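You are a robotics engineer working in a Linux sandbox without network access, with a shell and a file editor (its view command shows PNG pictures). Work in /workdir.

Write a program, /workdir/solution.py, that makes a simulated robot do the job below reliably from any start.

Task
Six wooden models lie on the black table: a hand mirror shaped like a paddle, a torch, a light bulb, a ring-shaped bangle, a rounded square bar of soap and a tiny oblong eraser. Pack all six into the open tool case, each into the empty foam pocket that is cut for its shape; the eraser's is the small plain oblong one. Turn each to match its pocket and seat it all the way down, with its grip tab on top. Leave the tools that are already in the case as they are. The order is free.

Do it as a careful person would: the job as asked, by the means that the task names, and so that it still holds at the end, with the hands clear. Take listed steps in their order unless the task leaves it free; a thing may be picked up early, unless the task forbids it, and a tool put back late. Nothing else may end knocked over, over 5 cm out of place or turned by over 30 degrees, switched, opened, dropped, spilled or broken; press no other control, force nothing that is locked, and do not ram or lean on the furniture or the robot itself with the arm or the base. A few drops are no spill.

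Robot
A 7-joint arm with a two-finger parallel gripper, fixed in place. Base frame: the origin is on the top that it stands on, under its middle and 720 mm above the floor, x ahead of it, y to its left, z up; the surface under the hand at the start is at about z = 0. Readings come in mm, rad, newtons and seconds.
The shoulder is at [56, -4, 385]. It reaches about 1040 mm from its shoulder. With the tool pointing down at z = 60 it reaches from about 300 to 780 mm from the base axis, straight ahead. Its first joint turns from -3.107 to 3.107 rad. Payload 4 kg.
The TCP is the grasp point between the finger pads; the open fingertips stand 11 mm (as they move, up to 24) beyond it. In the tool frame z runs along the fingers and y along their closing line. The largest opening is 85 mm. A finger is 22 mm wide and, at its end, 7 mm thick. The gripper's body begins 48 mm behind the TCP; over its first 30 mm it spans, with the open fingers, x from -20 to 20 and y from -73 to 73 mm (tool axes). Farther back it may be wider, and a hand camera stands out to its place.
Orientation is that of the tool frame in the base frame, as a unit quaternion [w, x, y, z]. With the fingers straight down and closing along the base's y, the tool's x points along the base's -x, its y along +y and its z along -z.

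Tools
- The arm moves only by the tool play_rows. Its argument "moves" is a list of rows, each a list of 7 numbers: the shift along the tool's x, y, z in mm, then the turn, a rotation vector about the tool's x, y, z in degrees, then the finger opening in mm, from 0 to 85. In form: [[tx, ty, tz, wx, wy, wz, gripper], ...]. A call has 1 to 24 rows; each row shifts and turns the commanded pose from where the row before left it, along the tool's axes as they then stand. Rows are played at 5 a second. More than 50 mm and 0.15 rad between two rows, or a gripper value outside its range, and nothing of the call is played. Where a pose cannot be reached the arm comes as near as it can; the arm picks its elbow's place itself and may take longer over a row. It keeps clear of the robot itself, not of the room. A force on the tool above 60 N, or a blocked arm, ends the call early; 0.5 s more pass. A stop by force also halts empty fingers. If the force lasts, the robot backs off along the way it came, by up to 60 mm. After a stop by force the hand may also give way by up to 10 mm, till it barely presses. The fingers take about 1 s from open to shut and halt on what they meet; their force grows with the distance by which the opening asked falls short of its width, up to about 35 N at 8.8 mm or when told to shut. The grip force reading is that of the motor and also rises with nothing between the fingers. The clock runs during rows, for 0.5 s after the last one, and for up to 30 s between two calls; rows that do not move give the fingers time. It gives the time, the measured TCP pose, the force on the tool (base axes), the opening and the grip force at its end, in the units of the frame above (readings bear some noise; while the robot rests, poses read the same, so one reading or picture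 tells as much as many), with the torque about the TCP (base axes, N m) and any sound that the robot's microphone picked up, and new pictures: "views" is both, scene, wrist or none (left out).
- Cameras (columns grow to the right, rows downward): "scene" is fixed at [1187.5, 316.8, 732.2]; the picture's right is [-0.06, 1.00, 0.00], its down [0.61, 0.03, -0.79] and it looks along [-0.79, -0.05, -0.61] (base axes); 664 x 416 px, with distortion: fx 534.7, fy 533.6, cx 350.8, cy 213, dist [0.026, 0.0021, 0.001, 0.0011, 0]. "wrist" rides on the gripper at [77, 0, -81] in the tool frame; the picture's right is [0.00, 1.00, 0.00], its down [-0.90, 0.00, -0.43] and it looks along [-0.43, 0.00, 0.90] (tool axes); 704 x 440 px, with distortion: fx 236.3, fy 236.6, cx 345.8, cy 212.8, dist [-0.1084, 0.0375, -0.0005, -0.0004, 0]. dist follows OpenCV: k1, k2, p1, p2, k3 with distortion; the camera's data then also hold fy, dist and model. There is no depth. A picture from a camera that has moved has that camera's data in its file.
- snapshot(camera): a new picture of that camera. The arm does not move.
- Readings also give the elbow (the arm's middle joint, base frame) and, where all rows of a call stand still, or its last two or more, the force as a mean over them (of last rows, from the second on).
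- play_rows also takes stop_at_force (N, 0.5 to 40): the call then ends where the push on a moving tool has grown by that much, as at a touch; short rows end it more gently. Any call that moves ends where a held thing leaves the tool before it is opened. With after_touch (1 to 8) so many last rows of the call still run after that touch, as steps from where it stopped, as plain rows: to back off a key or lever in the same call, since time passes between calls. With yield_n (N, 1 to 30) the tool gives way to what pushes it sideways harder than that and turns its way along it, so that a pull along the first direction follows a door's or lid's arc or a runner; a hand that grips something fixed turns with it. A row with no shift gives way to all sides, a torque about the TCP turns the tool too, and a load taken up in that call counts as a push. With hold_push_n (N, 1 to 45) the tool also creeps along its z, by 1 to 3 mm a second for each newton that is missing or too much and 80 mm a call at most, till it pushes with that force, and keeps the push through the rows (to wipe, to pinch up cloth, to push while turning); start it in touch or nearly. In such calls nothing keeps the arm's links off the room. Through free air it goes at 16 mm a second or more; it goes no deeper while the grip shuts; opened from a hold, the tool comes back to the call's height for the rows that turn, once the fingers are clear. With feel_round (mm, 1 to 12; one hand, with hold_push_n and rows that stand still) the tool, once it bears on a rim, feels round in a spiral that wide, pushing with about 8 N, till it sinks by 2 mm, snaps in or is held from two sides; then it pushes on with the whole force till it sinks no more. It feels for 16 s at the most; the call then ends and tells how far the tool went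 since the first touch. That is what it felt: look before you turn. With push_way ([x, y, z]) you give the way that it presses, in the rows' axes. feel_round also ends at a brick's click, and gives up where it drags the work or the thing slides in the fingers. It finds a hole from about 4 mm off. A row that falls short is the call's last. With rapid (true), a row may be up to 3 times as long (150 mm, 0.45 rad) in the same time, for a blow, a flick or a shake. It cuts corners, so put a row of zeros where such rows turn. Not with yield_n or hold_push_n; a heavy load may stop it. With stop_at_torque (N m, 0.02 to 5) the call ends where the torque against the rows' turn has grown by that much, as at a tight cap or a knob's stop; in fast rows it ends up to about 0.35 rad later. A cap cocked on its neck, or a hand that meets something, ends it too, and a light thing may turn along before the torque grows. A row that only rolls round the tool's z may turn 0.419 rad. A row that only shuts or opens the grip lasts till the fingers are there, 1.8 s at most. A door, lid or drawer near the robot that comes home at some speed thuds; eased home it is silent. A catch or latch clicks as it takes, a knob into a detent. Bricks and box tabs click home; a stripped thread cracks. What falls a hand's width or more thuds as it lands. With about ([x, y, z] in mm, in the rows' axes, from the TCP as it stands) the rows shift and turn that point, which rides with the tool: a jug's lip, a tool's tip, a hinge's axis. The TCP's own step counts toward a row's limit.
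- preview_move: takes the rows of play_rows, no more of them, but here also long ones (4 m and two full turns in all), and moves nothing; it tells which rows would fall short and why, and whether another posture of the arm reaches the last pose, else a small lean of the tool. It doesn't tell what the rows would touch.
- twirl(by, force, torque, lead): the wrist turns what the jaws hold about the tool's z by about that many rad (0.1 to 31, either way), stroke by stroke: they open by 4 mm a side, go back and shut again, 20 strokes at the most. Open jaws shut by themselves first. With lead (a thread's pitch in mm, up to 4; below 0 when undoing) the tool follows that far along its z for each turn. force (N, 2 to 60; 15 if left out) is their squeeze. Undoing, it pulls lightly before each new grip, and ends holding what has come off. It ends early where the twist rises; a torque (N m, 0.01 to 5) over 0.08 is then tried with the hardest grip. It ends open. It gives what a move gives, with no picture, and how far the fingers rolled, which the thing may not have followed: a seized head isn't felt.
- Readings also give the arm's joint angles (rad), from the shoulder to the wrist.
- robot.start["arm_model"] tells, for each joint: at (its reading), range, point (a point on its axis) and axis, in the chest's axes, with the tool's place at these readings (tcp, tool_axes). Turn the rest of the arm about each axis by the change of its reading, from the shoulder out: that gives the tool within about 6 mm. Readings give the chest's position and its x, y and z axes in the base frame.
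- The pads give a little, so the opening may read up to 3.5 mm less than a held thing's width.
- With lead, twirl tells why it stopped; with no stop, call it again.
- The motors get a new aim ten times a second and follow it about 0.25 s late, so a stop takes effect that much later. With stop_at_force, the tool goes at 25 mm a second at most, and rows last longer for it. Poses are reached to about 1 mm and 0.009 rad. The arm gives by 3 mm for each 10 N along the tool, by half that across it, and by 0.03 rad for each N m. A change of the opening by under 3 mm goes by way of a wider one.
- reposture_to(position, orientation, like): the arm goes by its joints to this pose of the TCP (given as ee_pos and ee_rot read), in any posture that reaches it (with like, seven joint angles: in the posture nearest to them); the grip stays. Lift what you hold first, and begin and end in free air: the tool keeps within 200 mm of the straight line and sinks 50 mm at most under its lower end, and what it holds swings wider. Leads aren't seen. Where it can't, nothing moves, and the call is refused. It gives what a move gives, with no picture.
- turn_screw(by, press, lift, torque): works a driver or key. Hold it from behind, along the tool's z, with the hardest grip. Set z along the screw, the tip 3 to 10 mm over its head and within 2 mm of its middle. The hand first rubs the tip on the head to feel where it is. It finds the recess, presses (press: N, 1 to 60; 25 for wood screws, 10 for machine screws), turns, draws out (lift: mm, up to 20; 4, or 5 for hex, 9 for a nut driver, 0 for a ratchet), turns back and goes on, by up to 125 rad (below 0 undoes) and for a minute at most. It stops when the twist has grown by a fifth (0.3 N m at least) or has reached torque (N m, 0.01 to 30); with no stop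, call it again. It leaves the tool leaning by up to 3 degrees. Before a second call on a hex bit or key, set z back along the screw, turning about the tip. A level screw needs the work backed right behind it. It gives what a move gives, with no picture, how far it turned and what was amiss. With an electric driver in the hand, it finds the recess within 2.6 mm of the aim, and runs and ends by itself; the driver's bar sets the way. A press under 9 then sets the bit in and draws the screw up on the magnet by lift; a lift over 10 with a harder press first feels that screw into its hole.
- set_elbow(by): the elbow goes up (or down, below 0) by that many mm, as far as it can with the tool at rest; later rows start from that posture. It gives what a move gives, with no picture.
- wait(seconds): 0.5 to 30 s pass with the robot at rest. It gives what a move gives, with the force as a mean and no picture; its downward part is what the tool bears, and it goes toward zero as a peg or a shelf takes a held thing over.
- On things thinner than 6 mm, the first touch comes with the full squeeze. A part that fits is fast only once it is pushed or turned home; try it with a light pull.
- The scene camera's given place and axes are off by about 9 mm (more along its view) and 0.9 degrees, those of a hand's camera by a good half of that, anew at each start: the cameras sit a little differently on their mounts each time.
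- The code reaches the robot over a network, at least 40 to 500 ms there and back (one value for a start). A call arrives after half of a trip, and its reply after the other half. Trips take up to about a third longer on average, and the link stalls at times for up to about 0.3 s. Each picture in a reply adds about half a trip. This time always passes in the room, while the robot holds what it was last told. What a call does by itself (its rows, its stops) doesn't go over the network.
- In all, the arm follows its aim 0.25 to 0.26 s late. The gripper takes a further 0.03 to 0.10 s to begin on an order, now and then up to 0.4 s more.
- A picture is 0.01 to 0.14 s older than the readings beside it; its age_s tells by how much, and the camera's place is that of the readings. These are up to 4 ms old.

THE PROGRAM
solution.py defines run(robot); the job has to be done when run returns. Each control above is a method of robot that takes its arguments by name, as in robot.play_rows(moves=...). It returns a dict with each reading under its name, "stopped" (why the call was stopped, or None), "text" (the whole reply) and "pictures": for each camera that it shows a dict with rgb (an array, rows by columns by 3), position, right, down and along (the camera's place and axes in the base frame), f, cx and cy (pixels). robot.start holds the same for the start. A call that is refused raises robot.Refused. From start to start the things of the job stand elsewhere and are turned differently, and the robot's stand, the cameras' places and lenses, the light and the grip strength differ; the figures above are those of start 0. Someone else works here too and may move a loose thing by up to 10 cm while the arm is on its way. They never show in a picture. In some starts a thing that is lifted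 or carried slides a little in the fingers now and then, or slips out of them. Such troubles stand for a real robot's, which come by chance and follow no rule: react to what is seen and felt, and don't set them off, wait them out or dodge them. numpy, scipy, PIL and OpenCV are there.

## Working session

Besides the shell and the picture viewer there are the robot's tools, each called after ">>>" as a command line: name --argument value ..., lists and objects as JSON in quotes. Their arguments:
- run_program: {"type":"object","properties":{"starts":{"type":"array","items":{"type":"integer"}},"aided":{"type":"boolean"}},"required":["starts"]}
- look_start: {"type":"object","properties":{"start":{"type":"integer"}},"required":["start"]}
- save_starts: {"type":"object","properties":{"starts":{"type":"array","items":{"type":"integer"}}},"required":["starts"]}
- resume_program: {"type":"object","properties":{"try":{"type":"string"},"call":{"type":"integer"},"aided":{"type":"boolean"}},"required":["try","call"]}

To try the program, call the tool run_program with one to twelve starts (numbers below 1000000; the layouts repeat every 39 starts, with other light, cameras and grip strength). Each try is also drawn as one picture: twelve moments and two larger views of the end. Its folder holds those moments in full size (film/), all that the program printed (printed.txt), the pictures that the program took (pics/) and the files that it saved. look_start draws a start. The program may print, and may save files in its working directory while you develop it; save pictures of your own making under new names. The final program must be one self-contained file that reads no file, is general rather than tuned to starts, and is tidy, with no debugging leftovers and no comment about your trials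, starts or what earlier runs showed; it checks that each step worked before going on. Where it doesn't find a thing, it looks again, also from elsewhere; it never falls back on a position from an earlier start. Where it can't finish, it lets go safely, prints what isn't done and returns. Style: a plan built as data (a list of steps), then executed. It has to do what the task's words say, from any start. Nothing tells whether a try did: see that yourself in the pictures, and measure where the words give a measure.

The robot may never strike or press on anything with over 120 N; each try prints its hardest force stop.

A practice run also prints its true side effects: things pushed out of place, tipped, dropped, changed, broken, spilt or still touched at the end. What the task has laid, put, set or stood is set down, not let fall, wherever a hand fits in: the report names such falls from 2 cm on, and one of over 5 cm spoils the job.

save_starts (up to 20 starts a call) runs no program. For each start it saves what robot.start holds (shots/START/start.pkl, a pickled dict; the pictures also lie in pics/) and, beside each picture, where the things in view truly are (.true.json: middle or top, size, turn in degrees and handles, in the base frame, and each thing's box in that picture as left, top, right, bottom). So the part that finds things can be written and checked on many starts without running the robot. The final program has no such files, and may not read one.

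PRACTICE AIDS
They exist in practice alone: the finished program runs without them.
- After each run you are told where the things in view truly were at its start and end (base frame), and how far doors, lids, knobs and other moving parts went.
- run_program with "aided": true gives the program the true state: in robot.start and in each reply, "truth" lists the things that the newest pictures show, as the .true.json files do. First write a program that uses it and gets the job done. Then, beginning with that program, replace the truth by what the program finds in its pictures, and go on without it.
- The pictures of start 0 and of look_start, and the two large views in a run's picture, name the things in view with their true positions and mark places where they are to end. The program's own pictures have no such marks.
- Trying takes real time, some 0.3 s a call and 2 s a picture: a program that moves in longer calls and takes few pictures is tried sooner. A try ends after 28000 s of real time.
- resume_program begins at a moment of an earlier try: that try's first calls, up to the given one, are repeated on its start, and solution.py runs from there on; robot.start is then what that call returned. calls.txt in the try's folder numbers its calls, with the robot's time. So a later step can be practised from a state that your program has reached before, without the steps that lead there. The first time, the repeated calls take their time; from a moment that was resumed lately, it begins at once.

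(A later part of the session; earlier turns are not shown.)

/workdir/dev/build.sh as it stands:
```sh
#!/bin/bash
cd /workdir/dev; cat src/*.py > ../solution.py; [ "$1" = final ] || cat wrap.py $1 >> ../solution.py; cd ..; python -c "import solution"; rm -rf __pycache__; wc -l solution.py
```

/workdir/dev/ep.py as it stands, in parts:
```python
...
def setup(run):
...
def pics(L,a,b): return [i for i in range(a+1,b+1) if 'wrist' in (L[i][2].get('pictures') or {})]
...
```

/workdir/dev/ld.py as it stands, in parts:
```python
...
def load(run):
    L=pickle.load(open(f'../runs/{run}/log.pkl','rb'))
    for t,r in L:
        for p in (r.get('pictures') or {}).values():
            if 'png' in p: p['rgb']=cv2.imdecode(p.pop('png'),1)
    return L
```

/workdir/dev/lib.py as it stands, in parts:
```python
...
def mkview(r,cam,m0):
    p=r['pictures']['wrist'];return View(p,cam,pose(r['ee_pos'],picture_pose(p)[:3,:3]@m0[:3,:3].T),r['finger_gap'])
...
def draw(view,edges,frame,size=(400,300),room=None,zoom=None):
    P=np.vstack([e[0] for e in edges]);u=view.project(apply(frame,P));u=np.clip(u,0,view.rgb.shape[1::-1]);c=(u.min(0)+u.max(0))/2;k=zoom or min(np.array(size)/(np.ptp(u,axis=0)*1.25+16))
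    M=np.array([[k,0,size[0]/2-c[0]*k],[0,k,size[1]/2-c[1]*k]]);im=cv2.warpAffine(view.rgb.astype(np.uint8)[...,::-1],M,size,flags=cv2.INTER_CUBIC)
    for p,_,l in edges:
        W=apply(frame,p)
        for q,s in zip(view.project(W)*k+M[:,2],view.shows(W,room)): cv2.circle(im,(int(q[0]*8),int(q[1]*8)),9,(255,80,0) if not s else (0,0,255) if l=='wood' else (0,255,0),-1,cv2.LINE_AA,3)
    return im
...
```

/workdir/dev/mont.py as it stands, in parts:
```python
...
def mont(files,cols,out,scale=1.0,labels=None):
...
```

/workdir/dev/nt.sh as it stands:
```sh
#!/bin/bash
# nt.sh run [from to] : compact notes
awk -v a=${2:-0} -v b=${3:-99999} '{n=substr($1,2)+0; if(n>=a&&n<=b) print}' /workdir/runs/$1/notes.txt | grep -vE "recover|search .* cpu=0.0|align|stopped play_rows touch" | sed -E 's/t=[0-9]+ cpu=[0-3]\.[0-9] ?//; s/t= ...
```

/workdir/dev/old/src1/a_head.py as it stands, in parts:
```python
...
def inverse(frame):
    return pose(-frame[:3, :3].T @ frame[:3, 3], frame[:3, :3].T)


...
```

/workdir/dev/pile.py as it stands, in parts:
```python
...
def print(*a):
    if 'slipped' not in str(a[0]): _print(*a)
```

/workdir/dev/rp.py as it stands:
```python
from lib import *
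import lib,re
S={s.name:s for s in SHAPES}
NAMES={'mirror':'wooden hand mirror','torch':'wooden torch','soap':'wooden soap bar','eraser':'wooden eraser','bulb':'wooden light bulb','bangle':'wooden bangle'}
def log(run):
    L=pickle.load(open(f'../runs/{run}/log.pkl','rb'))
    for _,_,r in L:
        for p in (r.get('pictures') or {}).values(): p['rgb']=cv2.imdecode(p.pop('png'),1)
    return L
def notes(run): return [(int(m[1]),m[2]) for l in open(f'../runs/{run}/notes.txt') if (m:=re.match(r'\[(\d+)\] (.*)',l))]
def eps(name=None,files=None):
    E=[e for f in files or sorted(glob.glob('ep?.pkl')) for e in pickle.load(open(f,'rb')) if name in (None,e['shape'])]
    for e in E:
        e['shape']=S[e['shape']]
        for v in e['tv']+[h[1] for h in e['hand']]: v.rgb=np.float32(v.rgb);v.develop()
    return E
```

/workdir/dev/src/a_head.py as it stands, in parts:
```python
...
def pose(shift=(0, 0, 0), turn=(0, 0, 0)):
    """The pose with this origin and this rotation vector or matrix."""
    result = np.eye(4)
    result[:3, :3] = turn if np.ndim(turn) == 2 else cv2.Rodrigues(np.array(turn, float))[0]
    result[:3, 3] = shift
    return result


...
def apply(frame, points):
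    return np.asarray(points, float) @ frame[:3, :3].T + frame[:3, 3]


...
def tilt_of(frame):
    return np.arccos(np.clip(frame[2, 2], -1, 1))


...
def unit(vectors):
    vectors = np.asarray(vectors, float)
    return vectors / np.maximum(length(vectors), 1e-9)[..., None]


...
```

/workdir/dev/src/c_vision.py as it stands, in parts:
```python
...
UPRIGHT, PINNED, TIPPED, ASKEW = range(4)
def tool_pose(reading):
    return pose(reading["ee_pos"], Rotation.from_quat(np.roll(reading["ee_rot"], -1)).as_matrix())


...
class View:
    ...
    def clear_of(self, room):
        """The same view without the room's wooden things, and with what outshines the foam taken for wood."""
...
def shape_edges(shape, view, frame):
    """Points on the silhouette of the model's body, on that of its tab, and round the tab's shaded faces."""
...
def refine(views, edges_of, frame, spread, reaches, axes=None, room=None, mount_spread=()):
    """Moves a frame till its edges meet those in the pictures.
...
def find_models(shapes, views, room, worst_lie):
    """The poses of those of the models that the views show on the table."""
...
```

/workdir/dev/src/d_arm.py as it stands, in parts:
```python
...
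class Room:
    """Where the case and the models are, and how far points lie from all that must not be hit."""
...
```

>>> run_program --starts '[3,5,11,14,16]' --aided true

```text
start 3: the program ran to its end; ended at 1720 s after 634 calls; force stops 0; side effects: none; picture: runs/039_start3/film.png
truly, at the start (base frame, mm): wooden hand mirror middle [708.0, 185.0, 18.0], turned -3.0 degrees; mirror pocket top [494.0, -246.0, 189.0], turned 0.0 degrees; wooden bangle middle [13.0, 456.0, 16.0], turned 170.0 degrees; bangle pocket top [486.0, -152.0, 191.0], turned 60.0 degrees; wooden eraser middle [177.0, 447.0, 16.0], turned -61.0 degrees; eraser pocket top [404.0, -197.0, 193.0], turned -90.0 degrees; wooden soap bar middle [341.0, 402.0, 20.0], turned -137.0 degrees; soap pocket top [580.0, -151.0, 185.0], turned -90.0 degrees; wooden light bulb middle [205.0, 336.0, 38.0], turned 97.0 degrees; bulb pocket top [571.0, -71.0, 165.0], turned -128.0 degrees; wooden torch middle [574.0, 374.0, 29.0], turned 168.0 degrees; torch pocket top [642.0, 6.0, 173.0], turned 180.0 degrees; large wooden spanner middle [388.0, -68.0, 211.0], turned 1.0 degrees; wooden perfume bottle middle [307.0, -204.0, 209.0], turned 92.0 degrees; perfume bottle cap middle [307.0, -241.0, 197.0], turned 90.0 degrees; wooden screwdriver middle [376.0, 5.0, 205.0], turned 180.0 degrees
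truly, at the end (base frame, mm): wooden hand mirror middle [494.0, -247.0, 207.0], turned 0.0 degrees; mirror pocket top [494.0, -246.0, 189.0], turned 0.0 degrees; wooden bangle middle [486.0, -152.0, 207.0], turned 60.0 degrees; bangle pocket top [486.0, -152.0, 191.0], turned 60.0 degrees; wooden eraser middle [404.0, -197.0, 208.0], turned -90.0 degrees; eraser pocket top [404.0, -197.0, 193.0], turned -90.0 degrees; wooden soap bar middle [579.0, -150.0, 204.0], turned 90.0 degrees; soap pocket top [580.0, -151.0, 185.0], turned -90.0 degrees; wooden light bulb middle [571.0, -72.0, 203.0], turned -128.0 degrees; bulb pocket top [571.0, -71.0, 165.0], turned -128.0 degrees; wooden torch middle [642.0, 7.0, 201.0], turned 180.0 degrees; torch pocket top [642.0, 6.0, 173.0], turned -180.0 degrees; large wooden spanner middle [388.0, -68.0, 211.0], turned 1.0 degrees; wooden screwdriver middle [376.0, 5.0, 205.0], turned -180.0 degrees; wooden perfume bottle middle [307.0, -204.0, 209.0], turned 92.0 degrees; perfume bottle cap middle [307.0, -241.0, 197.0], turned 90.0 degrees
truly, parts that move: tool case lid turns from 0 (shut) to 94 (open) degrees: 93.9 at the start, 93.9 to 93.9 on the way, 93.9 at the end; far case latch turns from 0 (shut) to 176 (open) degrees: 176 at the start, 176 to 176 on the way, 176 at the end; near case latch turns from 0 (shut) to 176 (open) degrees: 176 at the start, 176 to 176 on the way, 176 at the end; near stay arm turns from -4 (shut) to 175 (open) degrees: -0 at the start, -0 to -0 on the way, -0 at the end; far stay arm turns from -4 (shut) to 175 (open) degrees: -0 at the start, -0 to -0 on the way, -0 at the end; red sunglasses left temple turns from 88 (shut) to 0 (open) degrees: -0 at the start, -0 to -0 on the way, -0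 at the end; near stay link turns from 0 (shut) to 178 (open) degrees: -0 at the start, -0 to -0 on the way, -0 at the end
pack the mirror: the fingers shut to 0 mm instead of 7 mm
All six models are in their pockets.

start 5: the program ran to its end; ended at 2102 s after 836 calls; force stops 0; side effects: none; picture: runs/039_start5/film.png
truly, at the start (base frame, mm): wooden hand mirror middle [548.0, 227.0, 18.0], turned -125.0 degrees; mirror pocket top [877.0, -179.0, 189.0], turned 45.0 degrees; wooden bangle middle [363.0, -266.0, 16.0], turned -32.0 degrees; bangle pocket top [805.0, -117.0, 191.0], turned 105.0 degrees; wooden eraser middle [429.0, 57.0, 16.0], turned -88.0 degrees; eraser pocket top [778.0, -207.0, 193.0], turned -45.0 degrees; wooden soap bar middle [268.0, 306.0, 20.0], turned 131.0 degrees; soap pocket top [870.0, -50.0, 185.0], turned -45.0 degrees; wooden light bulb middle [302.0, -24.0, 38.0], turned -99.0 degrees; wooden torch middle [371.0, 399.0, 29.0], turned 144.0 degrees; torch pocket top [803.0, 104.0, 173.0], turned -135.0 degrees
truly, at the end (base frame, mm): wooden hand mirror middle [876.0, -178.0, 207.0], turned 45.0 degrees; mirror pocket top [877.0, -179.0, 189.0], turned 45.0 degrees; wooden bangle middle [803.0, -118.0, 207.0], turned 105.0 degrees; bangle pocket top [805.0, -117.0, 191.0], turned 105.0 degrees; wooden eraser middle [777.0, -208.0, 208.0], turned -45.0 degrees; eraser pocket top [778.0, -207.0, 193.0], turned -45.0 degrees; wooden soap bar middle [871.0, -50.0, 204.0], turned 45.0 degrees; soap pocket top [870.0, -50.0, 185.0], turned -45.0 degrees; wooden light bulb middle [808.0, 1.0, 203.0], turned -83.0 degrees; bulb pocket top [807.0, 0.0, 165.0], turned -83.0 degrees; wooden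 torch middle [803.0, 104.0, 201.0], turned -135.0 degrees; torch pocket top [803.0, 104.0, 173.0], turned -135.0 degrees; wooden screwdriver middle [616.0, -84.0, 205.0], turned -135.0 degrees; near case latch middle [500.0, -29.0, 168.0], turned to 176.0 degrees (shut 0.0, open 176.0); far case latch middle [755.0, 226.0, 168.0], turned to 176.0 degrees (shut 0.0, open 176.0); large wooden spanner middle [675.0, -128.0, 211.0], turned 46.0 degrees
truly, parts that move: near case latch turns from 0 (shut) to 176 (open) degrees: 176 at the start, 176 to 176 on the way, 176 at the end; far case latch turns from 0 (shut) to 176 (open) degrees: 176 at the start, 176 to 176 on the way, 176 at the end; near stay arm turns from -4 (shut) to 175 (open) degrees: -0 at the start, -0 to -0 on the way, -0 at the end; red sunglasses left temple turns from 88 (shut) to 0 (open) degrees: -0 at the start, -0 to -0 on the way, -0 at the end; near stay link turns from 0 (shut) to 178 (open) degrees: -0 at the start, -0 to -0 on the way, -0 at the end; tool case lid turns from 0 (shut) to 94 (open) degrees: 93.9 at the start, 93.9 to 93.9 on the way, 93.9 at the end; far stay link turns from 0 (shut) to 178 (open) degrees: -0 at the start, -0 to -0 on the way, -0 at the end; far stay arm turns from -4 (shut) to 175 (open) degrees: -0 at the start, -0 to -0 on the way, -0 at the end
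pack the torch: it does not go all the way down
All six models are in their pockets.

start 11: the program ran to its end; ended at 1708 s after 648 calls; force stops 0; side effects: none; picture: runs/039_start11/film.png
truly, at the start (base frame, mm): wooden hand mirror middle [221.0, 315.0, 18.0], turned -43.0 degrees; mirror pocket top [306.0, 747.0, 189.0], turned -180.0 degrees; wooden bangle middle [798.0, 309.0, 16.0], turned -20.0 degrees; bangle pocket top [314.0, 652.0, 191.0], turned -120.0 degrees; wooden eraser middle [500.0, 338.0, 16.0], turned -91.0 degrees; eraser pocket top [396.0, 697.0, 193.0], turned 90.0 degrees; wooden soap bar middle [521.0, 134.0, 20.0], turned -87.0 degrees; soap pocket top [220.0, 651.0, 185.0], turned 90.0 degrees; wooden light bulb middle [564.0, 26.0, 38.0], turned -21.0 degrees; bulb pocket top [229.0, 571.0, 165.0], turned 52.0 degrees; wooden torch middle [384.0, -99.0, 29.0], turned -74.0 degrees; torch pocket top [158.0, 494.0, 173.0], turned 0.0 degrees; wooden screwdriver middle [424.0, 495.0, 205.0], turned 0.0 degrees; near case latch middle [467.0, 374.0, 168.0], turned to 176.0 degrees (shut 0.0, open 176.0); far case latch middle [107.0, 374.0, 168.0], turned to 176.0 degrees (shut 0.0, open 176.0); large wooden spanner middle [412.0, 568.0, 211.0], turned -179.0 degrees
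truly, at the end (base frame, mm): wooden hand mirror middle [306.0, 747.0, 207.0], turned 180.0 degrees; mirror pocket top [306.0, 747.0, 189.0], turned -180.0 degrees; wooden bangle middle [314.0, 652.0, 207.0], turned -120.0 degrees; bangle pocket top [314.0, 652.0, 191.0], turned -120.0 degrees; wooden eraser middle [395.0, 698.0, 208.0], turned -90.0 degrees; eraser pocket top [396.0, 697.0, 193.0], turned 90.0 degrees; wooden soap bar middle [218.0, 651.0, 204.0], turned 0.0 degrees; soap pocket top [220.0, 651.0, 185.0], turned 90.0 degrees; wooden light bulb middle [230.0, 575.0, 203.0], turned 52.0 degrees; wooden torch middle [158.0, 494.0, 201.0], turned 0.0 degrees; torch pocket top [158.0, 494.0, 173.0], turned 0.0 degrees; wooden screwdriver middle [424.0, 497.0, 205.0], turned 0.0 degrees; large wooden spanner middle [412.0, 568.0, 211.0], turned -179.0 degrees; near case latch middle [467.0, 374.0, 168.0], turned to 176.0 degrees (shut 0.0, open 176.0); far case latch middle [107.0, 374.0, 168.0], turned to 176.0 degrees (shut 0.0, open 176.0); tool case middle [287.0, 627.0, 135.0], turned 90.0 degrees
truly, parts that move: near case latch turns from 0 (shut) to 176 (open) degrees: 176 at the start, 176 to 176 on the way, 176 at the end; far case latch turns from 0 (shut) to 176 (open) degrees: 176 at the start, 176 to 176 on the way, 176 at the end; near stay arm turns from -4 (shut) to 175 (open) degrees: -0 at the start, -0 to -0 on the way, -0 at the end; far stay arm turns from -4 (shut) to 175 (open) degrees: -0 at the start, -0 to -0 on the way, -0 at the end; red sunglasses right temple turns from 88 (shut) to 0 (open) degrees: 0 at the start, 0 to 0 on the way, 0 at the end; far stay link turns from 0 (shut) to 178 (open) degrees: -0 at the start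, -0 to -0 on the way, -0 at the end; tool case lid turns from 0 (shut) to 94 (open) degrees: 93.9 at the start, 93.9 to 93.9 on the way, 93.9 at the end; near stay link turns from 0 (shut) to 178 (open) degrees: -0 at the start, -0 to -0 on the way, -0 at the end
pack the torch: the fingers shut to 0 mm instead of 50 mm
pack the torch: it has been moved
All six models are in their pockets.

start 14: the program ran to its end; ended at 1409 s after 539 calls; force stops 0; side effects: none; picture: runs/039_start14/film.png
truly, at the start (base frame, mm): wooden hand mirror middle [489.0, 206.0, 18.0], turned -130.0 degrees; mirror pocket top [494.0, -246.0, 189.0], turned 0.0 degrees; wooden bangle middle [72.0, 267.0, 16.0], turned -72.0 degrees; bangle pocket top [486.0, -152.0, 191.0], turned 60.0 degrees; wooden eraser middle [202.0, 524.0, 16.0], turned -82.0 degrees; eraser pocket top [404.0, -197.0, 193.0], turned -90.0 degrees; wooden soap bar middle [258.0, 332.0, 20.0], turned -5.0 degrees; soap pocket top [580.0, -151.0, 185.0], turned -90.0 degrees; wooden light bulb middle [300.0, 197.0, 38.0], turned -52.0 degrees; bulb pocket top [571.0, -71.0, 165.0], turned -128.0 degrees; wooden torch middle [435.0, 510.0, 29.0], turned 166.0 degrees; torch pocket top [642.0, 6.0, 173.0], turned 180.0 degrees; near case latch middle [333.0, 126.0, 168.0], turned to 176.0 degrees (shut 0.0, open 176.0); wooden screwdriver middle [376.0, 5.0, 205.0], turned 180.0 degrees
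truly, at the end (base frame, mm): wooden hand mirror middle [494.0, -247.0, 207.0], turned 1.0 degrees; mirror pocket top [494.0, -246.0, 189.0], turned 0.0 degrees; wooden bangle middle [486.0, -151.0, 207.0], turned 60.0 degrees; bangle pocket top [486.0, -152.0, 191.0], turned 60.0 degrees; wooden eraser middle [404.0, -196.0, 208.0], turned 90.0 degrees; eraser pocket top [404.0, -197.0, 193.0], turned -90.0 degrees; wooden soap bar middle [580.0, -151.0, 204.0], turned -90.0 degrees; soap pocket top [580.0, -151.0, 185.0], turned -90.0 degrees; wooden light bulb middle [572.0, -72.0, 203.0], turned -128.0 degrees; bulb pocket top [571.0, -71.0, 165.0], turned -128.0 degrees; wooden torch middle [642.0, 5.0, 201.0], turned 180.0 degrees; torch pocket top [642.0, 6.0, 173.0], turned 180.0 degrees; large wooden spanner middle [388.0, -68.0, 211.0], turned 1.0 degrees; wooden screwdriver middle [376.0, 5.0, 205.0], turned 180.0 degrees; wooden perfume bottle middle [307.0, -204.0, 209.0], turned 92.0 degrees; perfume bottle cap middle [307.0, -241.0, 197.0], turned 90.0 degrees
truly, parts that move: near case latch turns from 0 (shut) to 176 (open) degrees: 176 at the start, 176 to 176 on the way, 176 at the end; far case latch turns from 0 (shut) to 176 (open) degrees: 176 at the start, 176 to 176 on the way, 176 at the end; near stay arm turns from -4 (shut) to 175 (open) degrees: -0 at the start, -0 to -0 on the way, -0 at the end; tool case lid turns from 0 (shut) to 94 (open) degrees: 93.9 at the start, 93.9 to 93.9 on the way, 93.9 at the end; near stay link turns from 0 (shut) to 178 (open) degrees: -0 at the start, -0 to -0 on the way, -0 at the end
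All six models are in their pockets.

start 16: the program ran to its end; ended at 1383 s after 526 calls; force stops 0; side effects: pen tipped; picture: runs/039_start16/film.png
truly, at the start (base frame, mm): wooden hand mirror middle [708.0, 502.0, 18.0], turned 15.0 degrees; mirror pocket top [494.0, 4.0, 189.0], turned 0.0 degrees; wooden bangle middle [98.0, 375.0, 16.0], turned 66.0 degrees; bangle pocket top [486.0, 98.0, 191.0], turned 60.0 degrees; wooden eraser middle [189.0, 662.0, 16.0], turned -22.0 degrees; eraser pocket top [404.0, 53.0, 193.0], turned -90.0 degrees; wooden soap bar middle [246.0, 851.0, 20.0], turned 159.0 degrees; soap pocket top [580.0, 99.0, 185.0], turned -90.0 degrees; wooden light bulb middle [390.0, 523.0, 38.0], turned -32.0 degrees; bulb pocket top [571.0, 179.0, 165.0], turned -128.0 degrees; wooden torch middle [623.0, 743.0, 29.0], turned -50.0 degrees; torch pocket top [642.0, 256.0, 173.0], turned 180.0 degrees; near case latch middle [333.0, 376.0, 168.0], turned to 176.0 degrees (shut 0.0, open 176.0); wooden screwdriver middle [376.0, 255.0, 205.0], turned 180.0 degrees; large wooden spanner middle [388.0, 182.0, 211.0], turned 1.0 degrees; wooden perfume bottle middle [307.0, 46.0, 209.0], turned 92.0 degrees
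truly, at the end (base frame, mm): wooden hand mirror middle [493.0, 3.0, 207.0], turned 0.0 degrees; mirror pocket top [494.0, 4.0, 189.0], turned 0.0 degrees; wooden bangle middle [485.0, 98.0, 207.0], turned 60.0 degrees; bangle pocket top [486.0, 98.0, 191.0], turned 60.0 degrees; wooden eraser middle [405.0, 53.0, 208.0], turned -90.0 degrees; eraser pocket top [404.0, 53.0, 193.0], turned -90.0 degrees; wooden soap bar middle [580.0, 100.0, 204.0], turned -90.0 degrees; soap pocket top [580.0, 99.0, 185.0], turned -90.0 degrees; wooden light bulb middle [573.0, 178.0, 203.0], turned -129.0 degrees; bulb pocket top [571.0, 179.0, 165.0], turned -128.0 degrees; wooden torch middle [643.0, 256.0, 201.0], turned -180.0 degrees; torch pocket top [642.0, 256.0, 173.0], turned -180.0 degrees; large wooden spanner middle [388.0, 182.0, 211.0], turned 1.0 degrees; wooden screwdriver middle [376.0, 255.0, 205.0], turned 180.0 degrees; wooden perfume bottle middle [307.0, 46.0, 209.0], turned 92.0 degrees; perfume bottle cap middle [307.0, 9.0, 197.0], turned 90.0 degrees
truly, parts that move: near case latch turns from 0 (shut) to 176 (open) degrees: 176 at the start, 176 to 176 on the way, 176 at the end; far case latch turns from 0 (shut) to 176 (open) degrees: 176 at the start, 176 to 176 on the way, 176 at the end; far stay arm turns from -4 (shut) to 175 (open) degrees: -0 at the start, -0 to -0 on the way, -0 at the end; far stay link turns from 0 (shut) to 178 (open) degrees: -0 at the start, -0 to -0 on the way, -0 at the end; tool case lid turns from 0 (shut) to 94 (open) degrees: 93.9 at the start, 93.9 to 93.9 on the way, 93.9 at the end; near stay arm turns from -4 (shut) to 175 (open) degrees: -0 at the start, -0 to -0 on the way, -0 at the end; red sunglasses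 right temple turns from 88 (shut) to 0 (open) degrees: 0 at the start, 0 to 0 on the way, 0 at the end
All six models are in their pockets.
```

```bash
cd /workdir/dev; ./build.sh final; rm -rf old/src9; cp -r src old/src9; grep -c DROP ../runs/039_*/notes.txt; python - <<'E'
from rp import *
run='039_start16';L=pickle.load(open(f'../runs/{run}/log.pkl','rb'));last=None;pi=0
for i,(n,k,r) in enumerate(L):
    if not r.get('pictures'): continue
    t=next((x for x in r.get('truth') or [] if x['name']=='wooden pen'),None)
    if t:
        if last is None or abs(t['tilt']-last)>3: print('pen',pi,i,t['centre'],t['tilt'])
        last=t['tilt'];pi=i
print([(i,t[:40]) for i,t in notes(run) if t.startswith('DROP') or t.startswith('grasp')])
E
for s in 3 11; do n=$(grep -m1 "fingers shut" ../runs/039_start$s/notes.txt | sed -E 's/\[([0-9]+)\].*/\1/'); ./nt.sh 039_start$s $((n-45)) $((n+45)) | grep -v SOUND | tail -11; echo; done;  n=$(grep -m1 "all the way" ../runs/039_start5/notes.txt | sed -E 's/\[([0-9]+)\].*/\1/'); ./nt.sh 039_start5 $((n-90)) $((n)) | grep -v SOUND | head -12
```

```text
2085 solution.py
../runs/039_start11/notes.txt:6
../runs/039_start14/notes.txt:6
../runs/039_start16/notes.txt:6
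../runs/039_start3/notes.txt:6
../runs/039_start5/notes.txt:6
pen 0 11 [748.0, 120.0, 212.0] 0
pen 11 56 [756.0, 120.0, 211.0] 30
pen 225 235 [754.0, 120.0, 209.0] 40
[(44, 'grasp bulb t=108 cpu=0.0 (6.9, 43.5, [1.'), (50, 'DROP bulb [205.0, -32.0, 361.0]'), (91, 'grasp bulb t=258 cpu=0.0 (25.8, 43.8, [0'), (122, 'grasp torch t=325 cpu=0.0 (50.0, 43.2, ['), (149, 'grasp torch t=381 cpu=0.0 (50.0, 42.5, ['), (156, 'DROP torch [-167.0, 181.0, 329.0]'), (190, 'grasp torch t=503 cpu=0.0 (50.0, 42.9, ['), (223, 'grasp mirror t=576 cpu=0.0 (6.8, 43.8, ['), (230, 'DROP mirror [175.0, -37.0, 322.0]'), (264, 'grasp mirror t=693 cpu=0.0 (6.6, 43.8, ['), (292, 'grasp soap t=751 cpu=0.0 (35.9, 43.8, [-'), (300, 'DROP soap [55.0, 200.0, 308.0]'), (335, 'grasp soap t=877 cpu=0.0 (7.0, 43.5, [-0'), (368, 'grasp bangle t=948 cpu=0.0 (12.1, 44.1, '), (376, 'DROP bangle [238.0, -54.0, 320.0]'), (416, 'grasp bangle t=1102 cpu=0.0 (12.0, 43.4,'), (446, 'grasp eraser t=1164 cpu=0.0 (4.8, 41.3, '), (452, 'DROP eraser [75.0, -42.0, 319.0]'), (501, 'grasp eraser t=1335 cpu=0.0 (4.9, 41.2, ')]
[299] approach mirror [0.2 0.1 0.2] yaw -0.2 tilt 0.1/0 true [582 391 18] z [0 36]
[302] SETBACK grasp the fingers shut to 0 mm instead of 7 mm
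[302] remeasure_case mirror ([-0.3 -1.1 0.9 -0 0.2 0.1] 0.87)
[308] inspect mirror [-0.3 -0.5 -0.2] yaw 0.2 tilt 0/0 true [608 344 18] z [0 36]
[308] grip mirror w=7 lean=-5 goal=[-6 -97 189] tilt=0 
[311] approach mirror [-0.3 -0.5 -0] yaw 0.1 tilt 0.1/0 true [608 344 18] z [0 36]
[313] grasp mirror (6.9 32.7 [0.1 -0.7 -0.9])
[315] ml  ([0.4 0.2 -0.3 -0 0.1 -0] '[-0.4 -0.3 -0.1] yaw 0.3 tilt 0.2/0 true [608 343 63] z [45 81]' 6.9 '0.97/0.7')
[321] DROP mirror [183 134 304]
[323] remeasure_case mirror ([-0.3 -1.1 0.9 -0 0.2 0.1] 0.97)
[338] search mirror cpu=15 

[165] remeasure_case torch ([-0.2 0.6 0.2 0 0.1 -0.2] 0.8)
[182] inspect torch cpu=33.9 [0.5 -0.9 1.1] yaw -0.5 tilt 109.2/112 true [342 593 223] z [183 263]
[182] grip torch w=33 lean=0 esc=[0 0 53] goal=[-292 730 17] tilt=80 
[187] approach torch [0.5 -0.8 1] yaw -0.5 tilt 109.3/112 true [342 593 223] z [183 263]
[189] grasp torch (34 36.8 [-0.6 0 1.2])
[191] ml  ([0.4 -0 0.7 0.1 0.1 0.2] '[-0.5 0.9 -0.5] yaw -0.6 tilt 109.1/109 true [344 590 276] z [238 314]' 34 '0.84/0.3')
[195] ml  ([0.4 -0.3 0.6 0.1 0 0.2] '[-0 1.2 -0.2] yaw -0 tilt 80.4/80 true [606 -58 67] z [31 103]' 34 '0.86/0.3')
[197] ml  ([0.3 -0.3 0.6 0.1 0 0.3] '[0.3 0.8 -0.1] yaw -0.5 tilt 80.3/80 true [606 -58 31] z [-5 67]' 34 '0.86/0.3')
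[200] lower  ([0.7 0.1 0.7 -0.2 -0.2 -0] [0.6 -0.9 0.1])
[202] confirm torch ('[0.9 1.1 -8.2] yaw -0.5 tilt 80.2/80 true [606 -58 31] z [-5 67]' 'seat' [0.7 0.1 0.7 -0.2 -0.2 -0] 0)
[202] remeasure_case torch ([-0.2 0.6 0.2 0 0.1 -0.2] 0)

[700] confirm bangle ('[-0 -0 2] yaw 0.1 tilt 0.4/0 true [803 -118 207] z [191 223]' 'seat' [-0 1.7 1.3 -0.5 0 0] 0.79)
[700] remeasure_case eraser ([-0.1 0.2 0.6 0.1 0.1 0.1] 0.79)
[708] inspect eraser [0.1 0.5 0.2] yaw -0.4 tilt 0/0 true [429 57 16] z [0 31]
[708] grip eraser w=22 lean=20 goal=[-96 -47 193] tilt=0 
[715] approach eraser [-0 0.4 0.3] yaw -0.2 tilt 0/0 true [429 57 16] z [0 31]
[717] grasp eraser (21.8 38.9 [0.1 -0.1 1.1])
[719] ml  ([0.2 0.2 0.6 0 0.1 -0.1] '[0.1 -0.2 1.1] yaw -0.2 tilt 0.1/0 true [429 58 61] z [46 77]' 21.8 '0.86/0.5')
[724] DROP eraser [-19 96 320]
[726] remeasure_case eraser ([-0.1 0.2 0.6 0.1 0.1 0.1] 0.88)
[741] search eraser cpu=16.2 
[751] inspect eraser cpu=12.9 [0 -0 -0.3] yaw 1.2 tilt 1.5/0 true [738 -55 224] z [209 240]
[751] grip eraser w=5 lean=30 esc=[0 0 46] goal=[-96 -47 193] tilt=0 
```

```bash
cd /workdir/dev; sed -i 's/grep -vE "recover|/grep -vE "remeasure_case|SOUND|recover|/' nt.sh; n=$(grep -m1 "SETBACK grasp" ../runs/039_start11/notes.txt | sed -E 's/\[([0-9]+)\].*/\1/'); ./nt.sh 039_start11 $((n-8)) $((n+22)) | cut -c1-120; echo; n=$(grep -m1 "recover" <(awk '/lower/{f=1} /confirm/{f=0} f' ../runs/039_start5/notes.txt) | sed -E 's/\[([0-9]+)\].*/\1/'); ./nt.sh 039_start5 $((n-85)) $((n+25)) | cut -c1-135 | awk '/lower/{c++} c<3 || !/ml /' | head -22
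```

```text
[158] inspect torch cpu=37.3 [0.5 -0.9 1.3] yaw -0.6 tilt 101.6/106 true [322 586 224] z [186 262]
[158] grip torch w=50 lean=89 esc=[0 0 52] goal=[-338 712 -0] tilt=20 
[161] approach torch [0.6 -0.9 1.2] yaw -0.6 tilt 102.5/106 true [322 586 224] z [186 262]
[164] SETBACK grasp the fingers shut to 0 mm instead of 50 mm
[182] inspect torch cpu=33.9 [0.5 -0.9 1.1] yaw -0.5 tilt 109.2/112 true [342 593 223] z [183 263]
[182] grip torch w=33 lean=0 esc=[0 0 53] goal=[-292 730 17] tilt=80 

[258] approach torch [-1.5 0.2 0.7] yaw -0.2 tilt 95.6/100 true [780 -61 229] z [190 267]
[260] grasp torch (33.6 38.6 [0.6 -0.4 0.7])
[262] ml  ([-1.7 2.1 -0.2 0 -0 0.5] '[-0.8 -0.1 1.3] yaw -0.8 tilt 95.7/99 true [779 -60 273] z [235 311]' 33.6 '0.93/0.5')
[266] ml  ([-1.7 2.2 -0.4 0 0 0.4] '[1.7 -0.7 1.7] yaw -0.3 tilt 79.8/84 true [430 417 65] z [30 101]' 33.6 '0.97/0.5')
[268] ml  ([-1.7 2 -0.2 0 0 0.5] '[0.6 -0.2 1.4] yaw -0.6 tilt 79.9/84 true [430 418 29] z [-6 64]' 33.6 '0.95/0.5')
[271] lower  ([0.7 -0.8 -0.2 0 -0.1 0.2] [0.6 0.5 0.7])
[273] confirm torch ('[1.3 0.5 -5.4] yaw -0.5 tilt 80/84 true [430 418 29] z [-6 64]' 'seat' [0.7 -0.8 -0.2 0 -0.1 0.2] 0.95)
[283] inspect torch [0.6 -0.1 0.1] yaw -0.6 tilt 80.3/80 true [432 418 23] z [-14 59]
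[283] grip torch w=50 lean=45 goal=[142 156 173] tilt=0 
[288] approach torch [0.6 -0 -0.2] yaw -0.5 tilt 80.3/80 true [432 418 23] z [-14 59]
[290] grasp torch (49.9 38.1 [-0.5 0.3 0.1])
[292] ml  ([0.6 -0.1 -0 0.1 -0 0.2] '[2.9 -2.3 15.7] yaw 1.4 tilt 80.3/55 true [429 420 52] z [12 92]' 49.9 '0.20/0.6')
[296] ml  ([0.7 0 0 0.2 -0 -0.2] '[-12 10.6 -0.3] yaw -1.5 tilt 0.2/25 true [816 93 283] z [243 324]' 49.9 '0.06/0.5')
[298] ml  ([0.7 0.1 -0 0.1 -0 -0.2] '[-11.5 11 -0.7] yaw -1 tilt 0.2/25 true [815 94 246] z [205 287]' 49.9 '0.05/0.6')
[300] lower  ([1.5 -1.9 32.6 -0.1 -0.2 -0.4] [-0.3 1.6 0.1])
[302] ml  ([0.7 0.1 0 0 -0 -0] '[-12.3 11 -0.8] yaw -1.3 tilt 0.1/26 true [815 93 249] z [209 290]' 49.9 '0.06/0.6')
[304] lower  ([-0.3 0.8 33.3 -0 -0.1 0.1] [-0.7 1 -0.5])
[311] lower  ([-2.3 0.3 32.5 0.3 0.1 0.1] [-0.9 0.4 -1.9])
[318] lower  ([2.5 -0.1 31.8 -0.1 -0.1 0] [1 1.5 -0.9])
[325] lower  ([0.2 -2.6 30.4 0.1 -0 0.3] [-0.6 0.4 1.4])
[332] lower  ([1.4 3 32.5 0.1 -0 -0.3] [-0.6 0 0.1])
[353] inspect torch [0.9 -1.2 0.9] yaw 0.4 tilt 117.1/117 true [406 435 18] z [-27 64]
```

```bash
cd /workdir/dev; cat > t56.py <<'E'
from ep import *
L,N,m0,cam,case=setup('039_start5');sh=S['torch'];room=Room(case,{S['bulb']:case@S['bulb'].seat})
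V=[mkview(L[k][2],cam,m0) for k in pics(L,273,288)];F=find_models([sh],V[:-1],room,TIPPED)[sh]
hold=inverse(F)@tool_pose(L[290][2]);ims=[]
for k in (292,296):
    v=mkview(L[k][2],cam,m0).clear_of(room);frame=v.carrier@inverse(hold);sil=lambda v,f:shape_edges(sh,v,f)[:2]
    closing=v.carrier[:3,1];level=unit(np.cross(closing,(0,0,-1)));pads=pose(apply(v.carrier,(0,0,16)),np.column_stack([level,closing,np.cross(level,closing)]));R=[]
    for swing in (0,.12,-.12,.35,-.35,.55,-.55,.75,-.75):
        fs=[refine([v],sil,(a:=pads@pose((0,0,s),(0,swing,0)))@inverse(pads)@frame,(.4,.5,2.5,.005,.06,.01),(8,6,4,3,3),a,room) for s in (2,6,10)]
        f=max(fs,key=lambda f:f.score);R.append(f);print(swing,f'{f.score:.2f}/{f.count} t{np.degrees(tilt_of(f.frame)):.0f}',end=' | ')
    print();b=max(R,key=lambda f:f.score).frame;ims+=[draw(v,sil(v,frame),frame),draw(v,sil(v,b),b)]
mont(ims,4,'m1.png')
E
python t56.py
```

```text
0 0.21/74 t81 | 0.12 0.24/102 t70 | -0.12 0.30/87 t87 | 0.35 0.34/99 t60 | -0.35 0.29/88 t88 | 0.55 0.33/101 t53 | -0.55 0.20/67 t111 | 0.75 0.32/114 t50 | -0.75 0.17/64 t123 | 
0 0.27/56 t1 | 0.12 0.21/61 t13 | -0.12 0.27/60 t6 | 0.35 0.21/60 t14 | -0.35 0.19/57 t19 | 0.55 0.74/66 t40 | -0.55 0.17/58 t34 | 0.75 0.77/64 t33 | -0.75 0.19/50 t42 | 
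```

View /workdir/dev/m1.png

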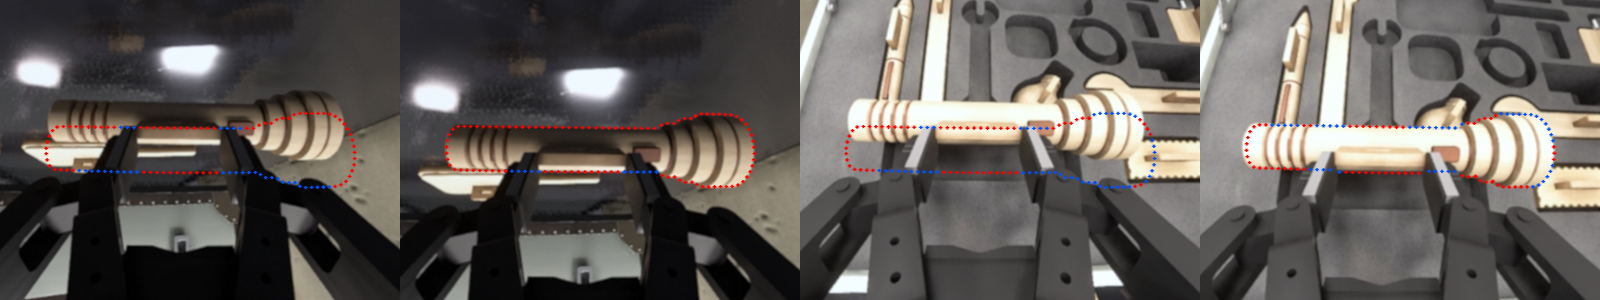

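```bash
cd /workdir/dev; ./build.sh final; python lint.py; diff <(cat old/src8/*.py) ../solution.py | grep -c '^[<>]'; grep -nE "K\[|dbg|truth|pickle|open\(" ../solution.py
```

```text
2085 solution.py
unused local remeasure_case shape
unused local carry shape
max line 119 over 120: []
['print(f"{task.name}: {setback}")', 'print(f"Not packed: {\', \'.join(left)}." if left else "All six models are in their pockets.")']
183
```

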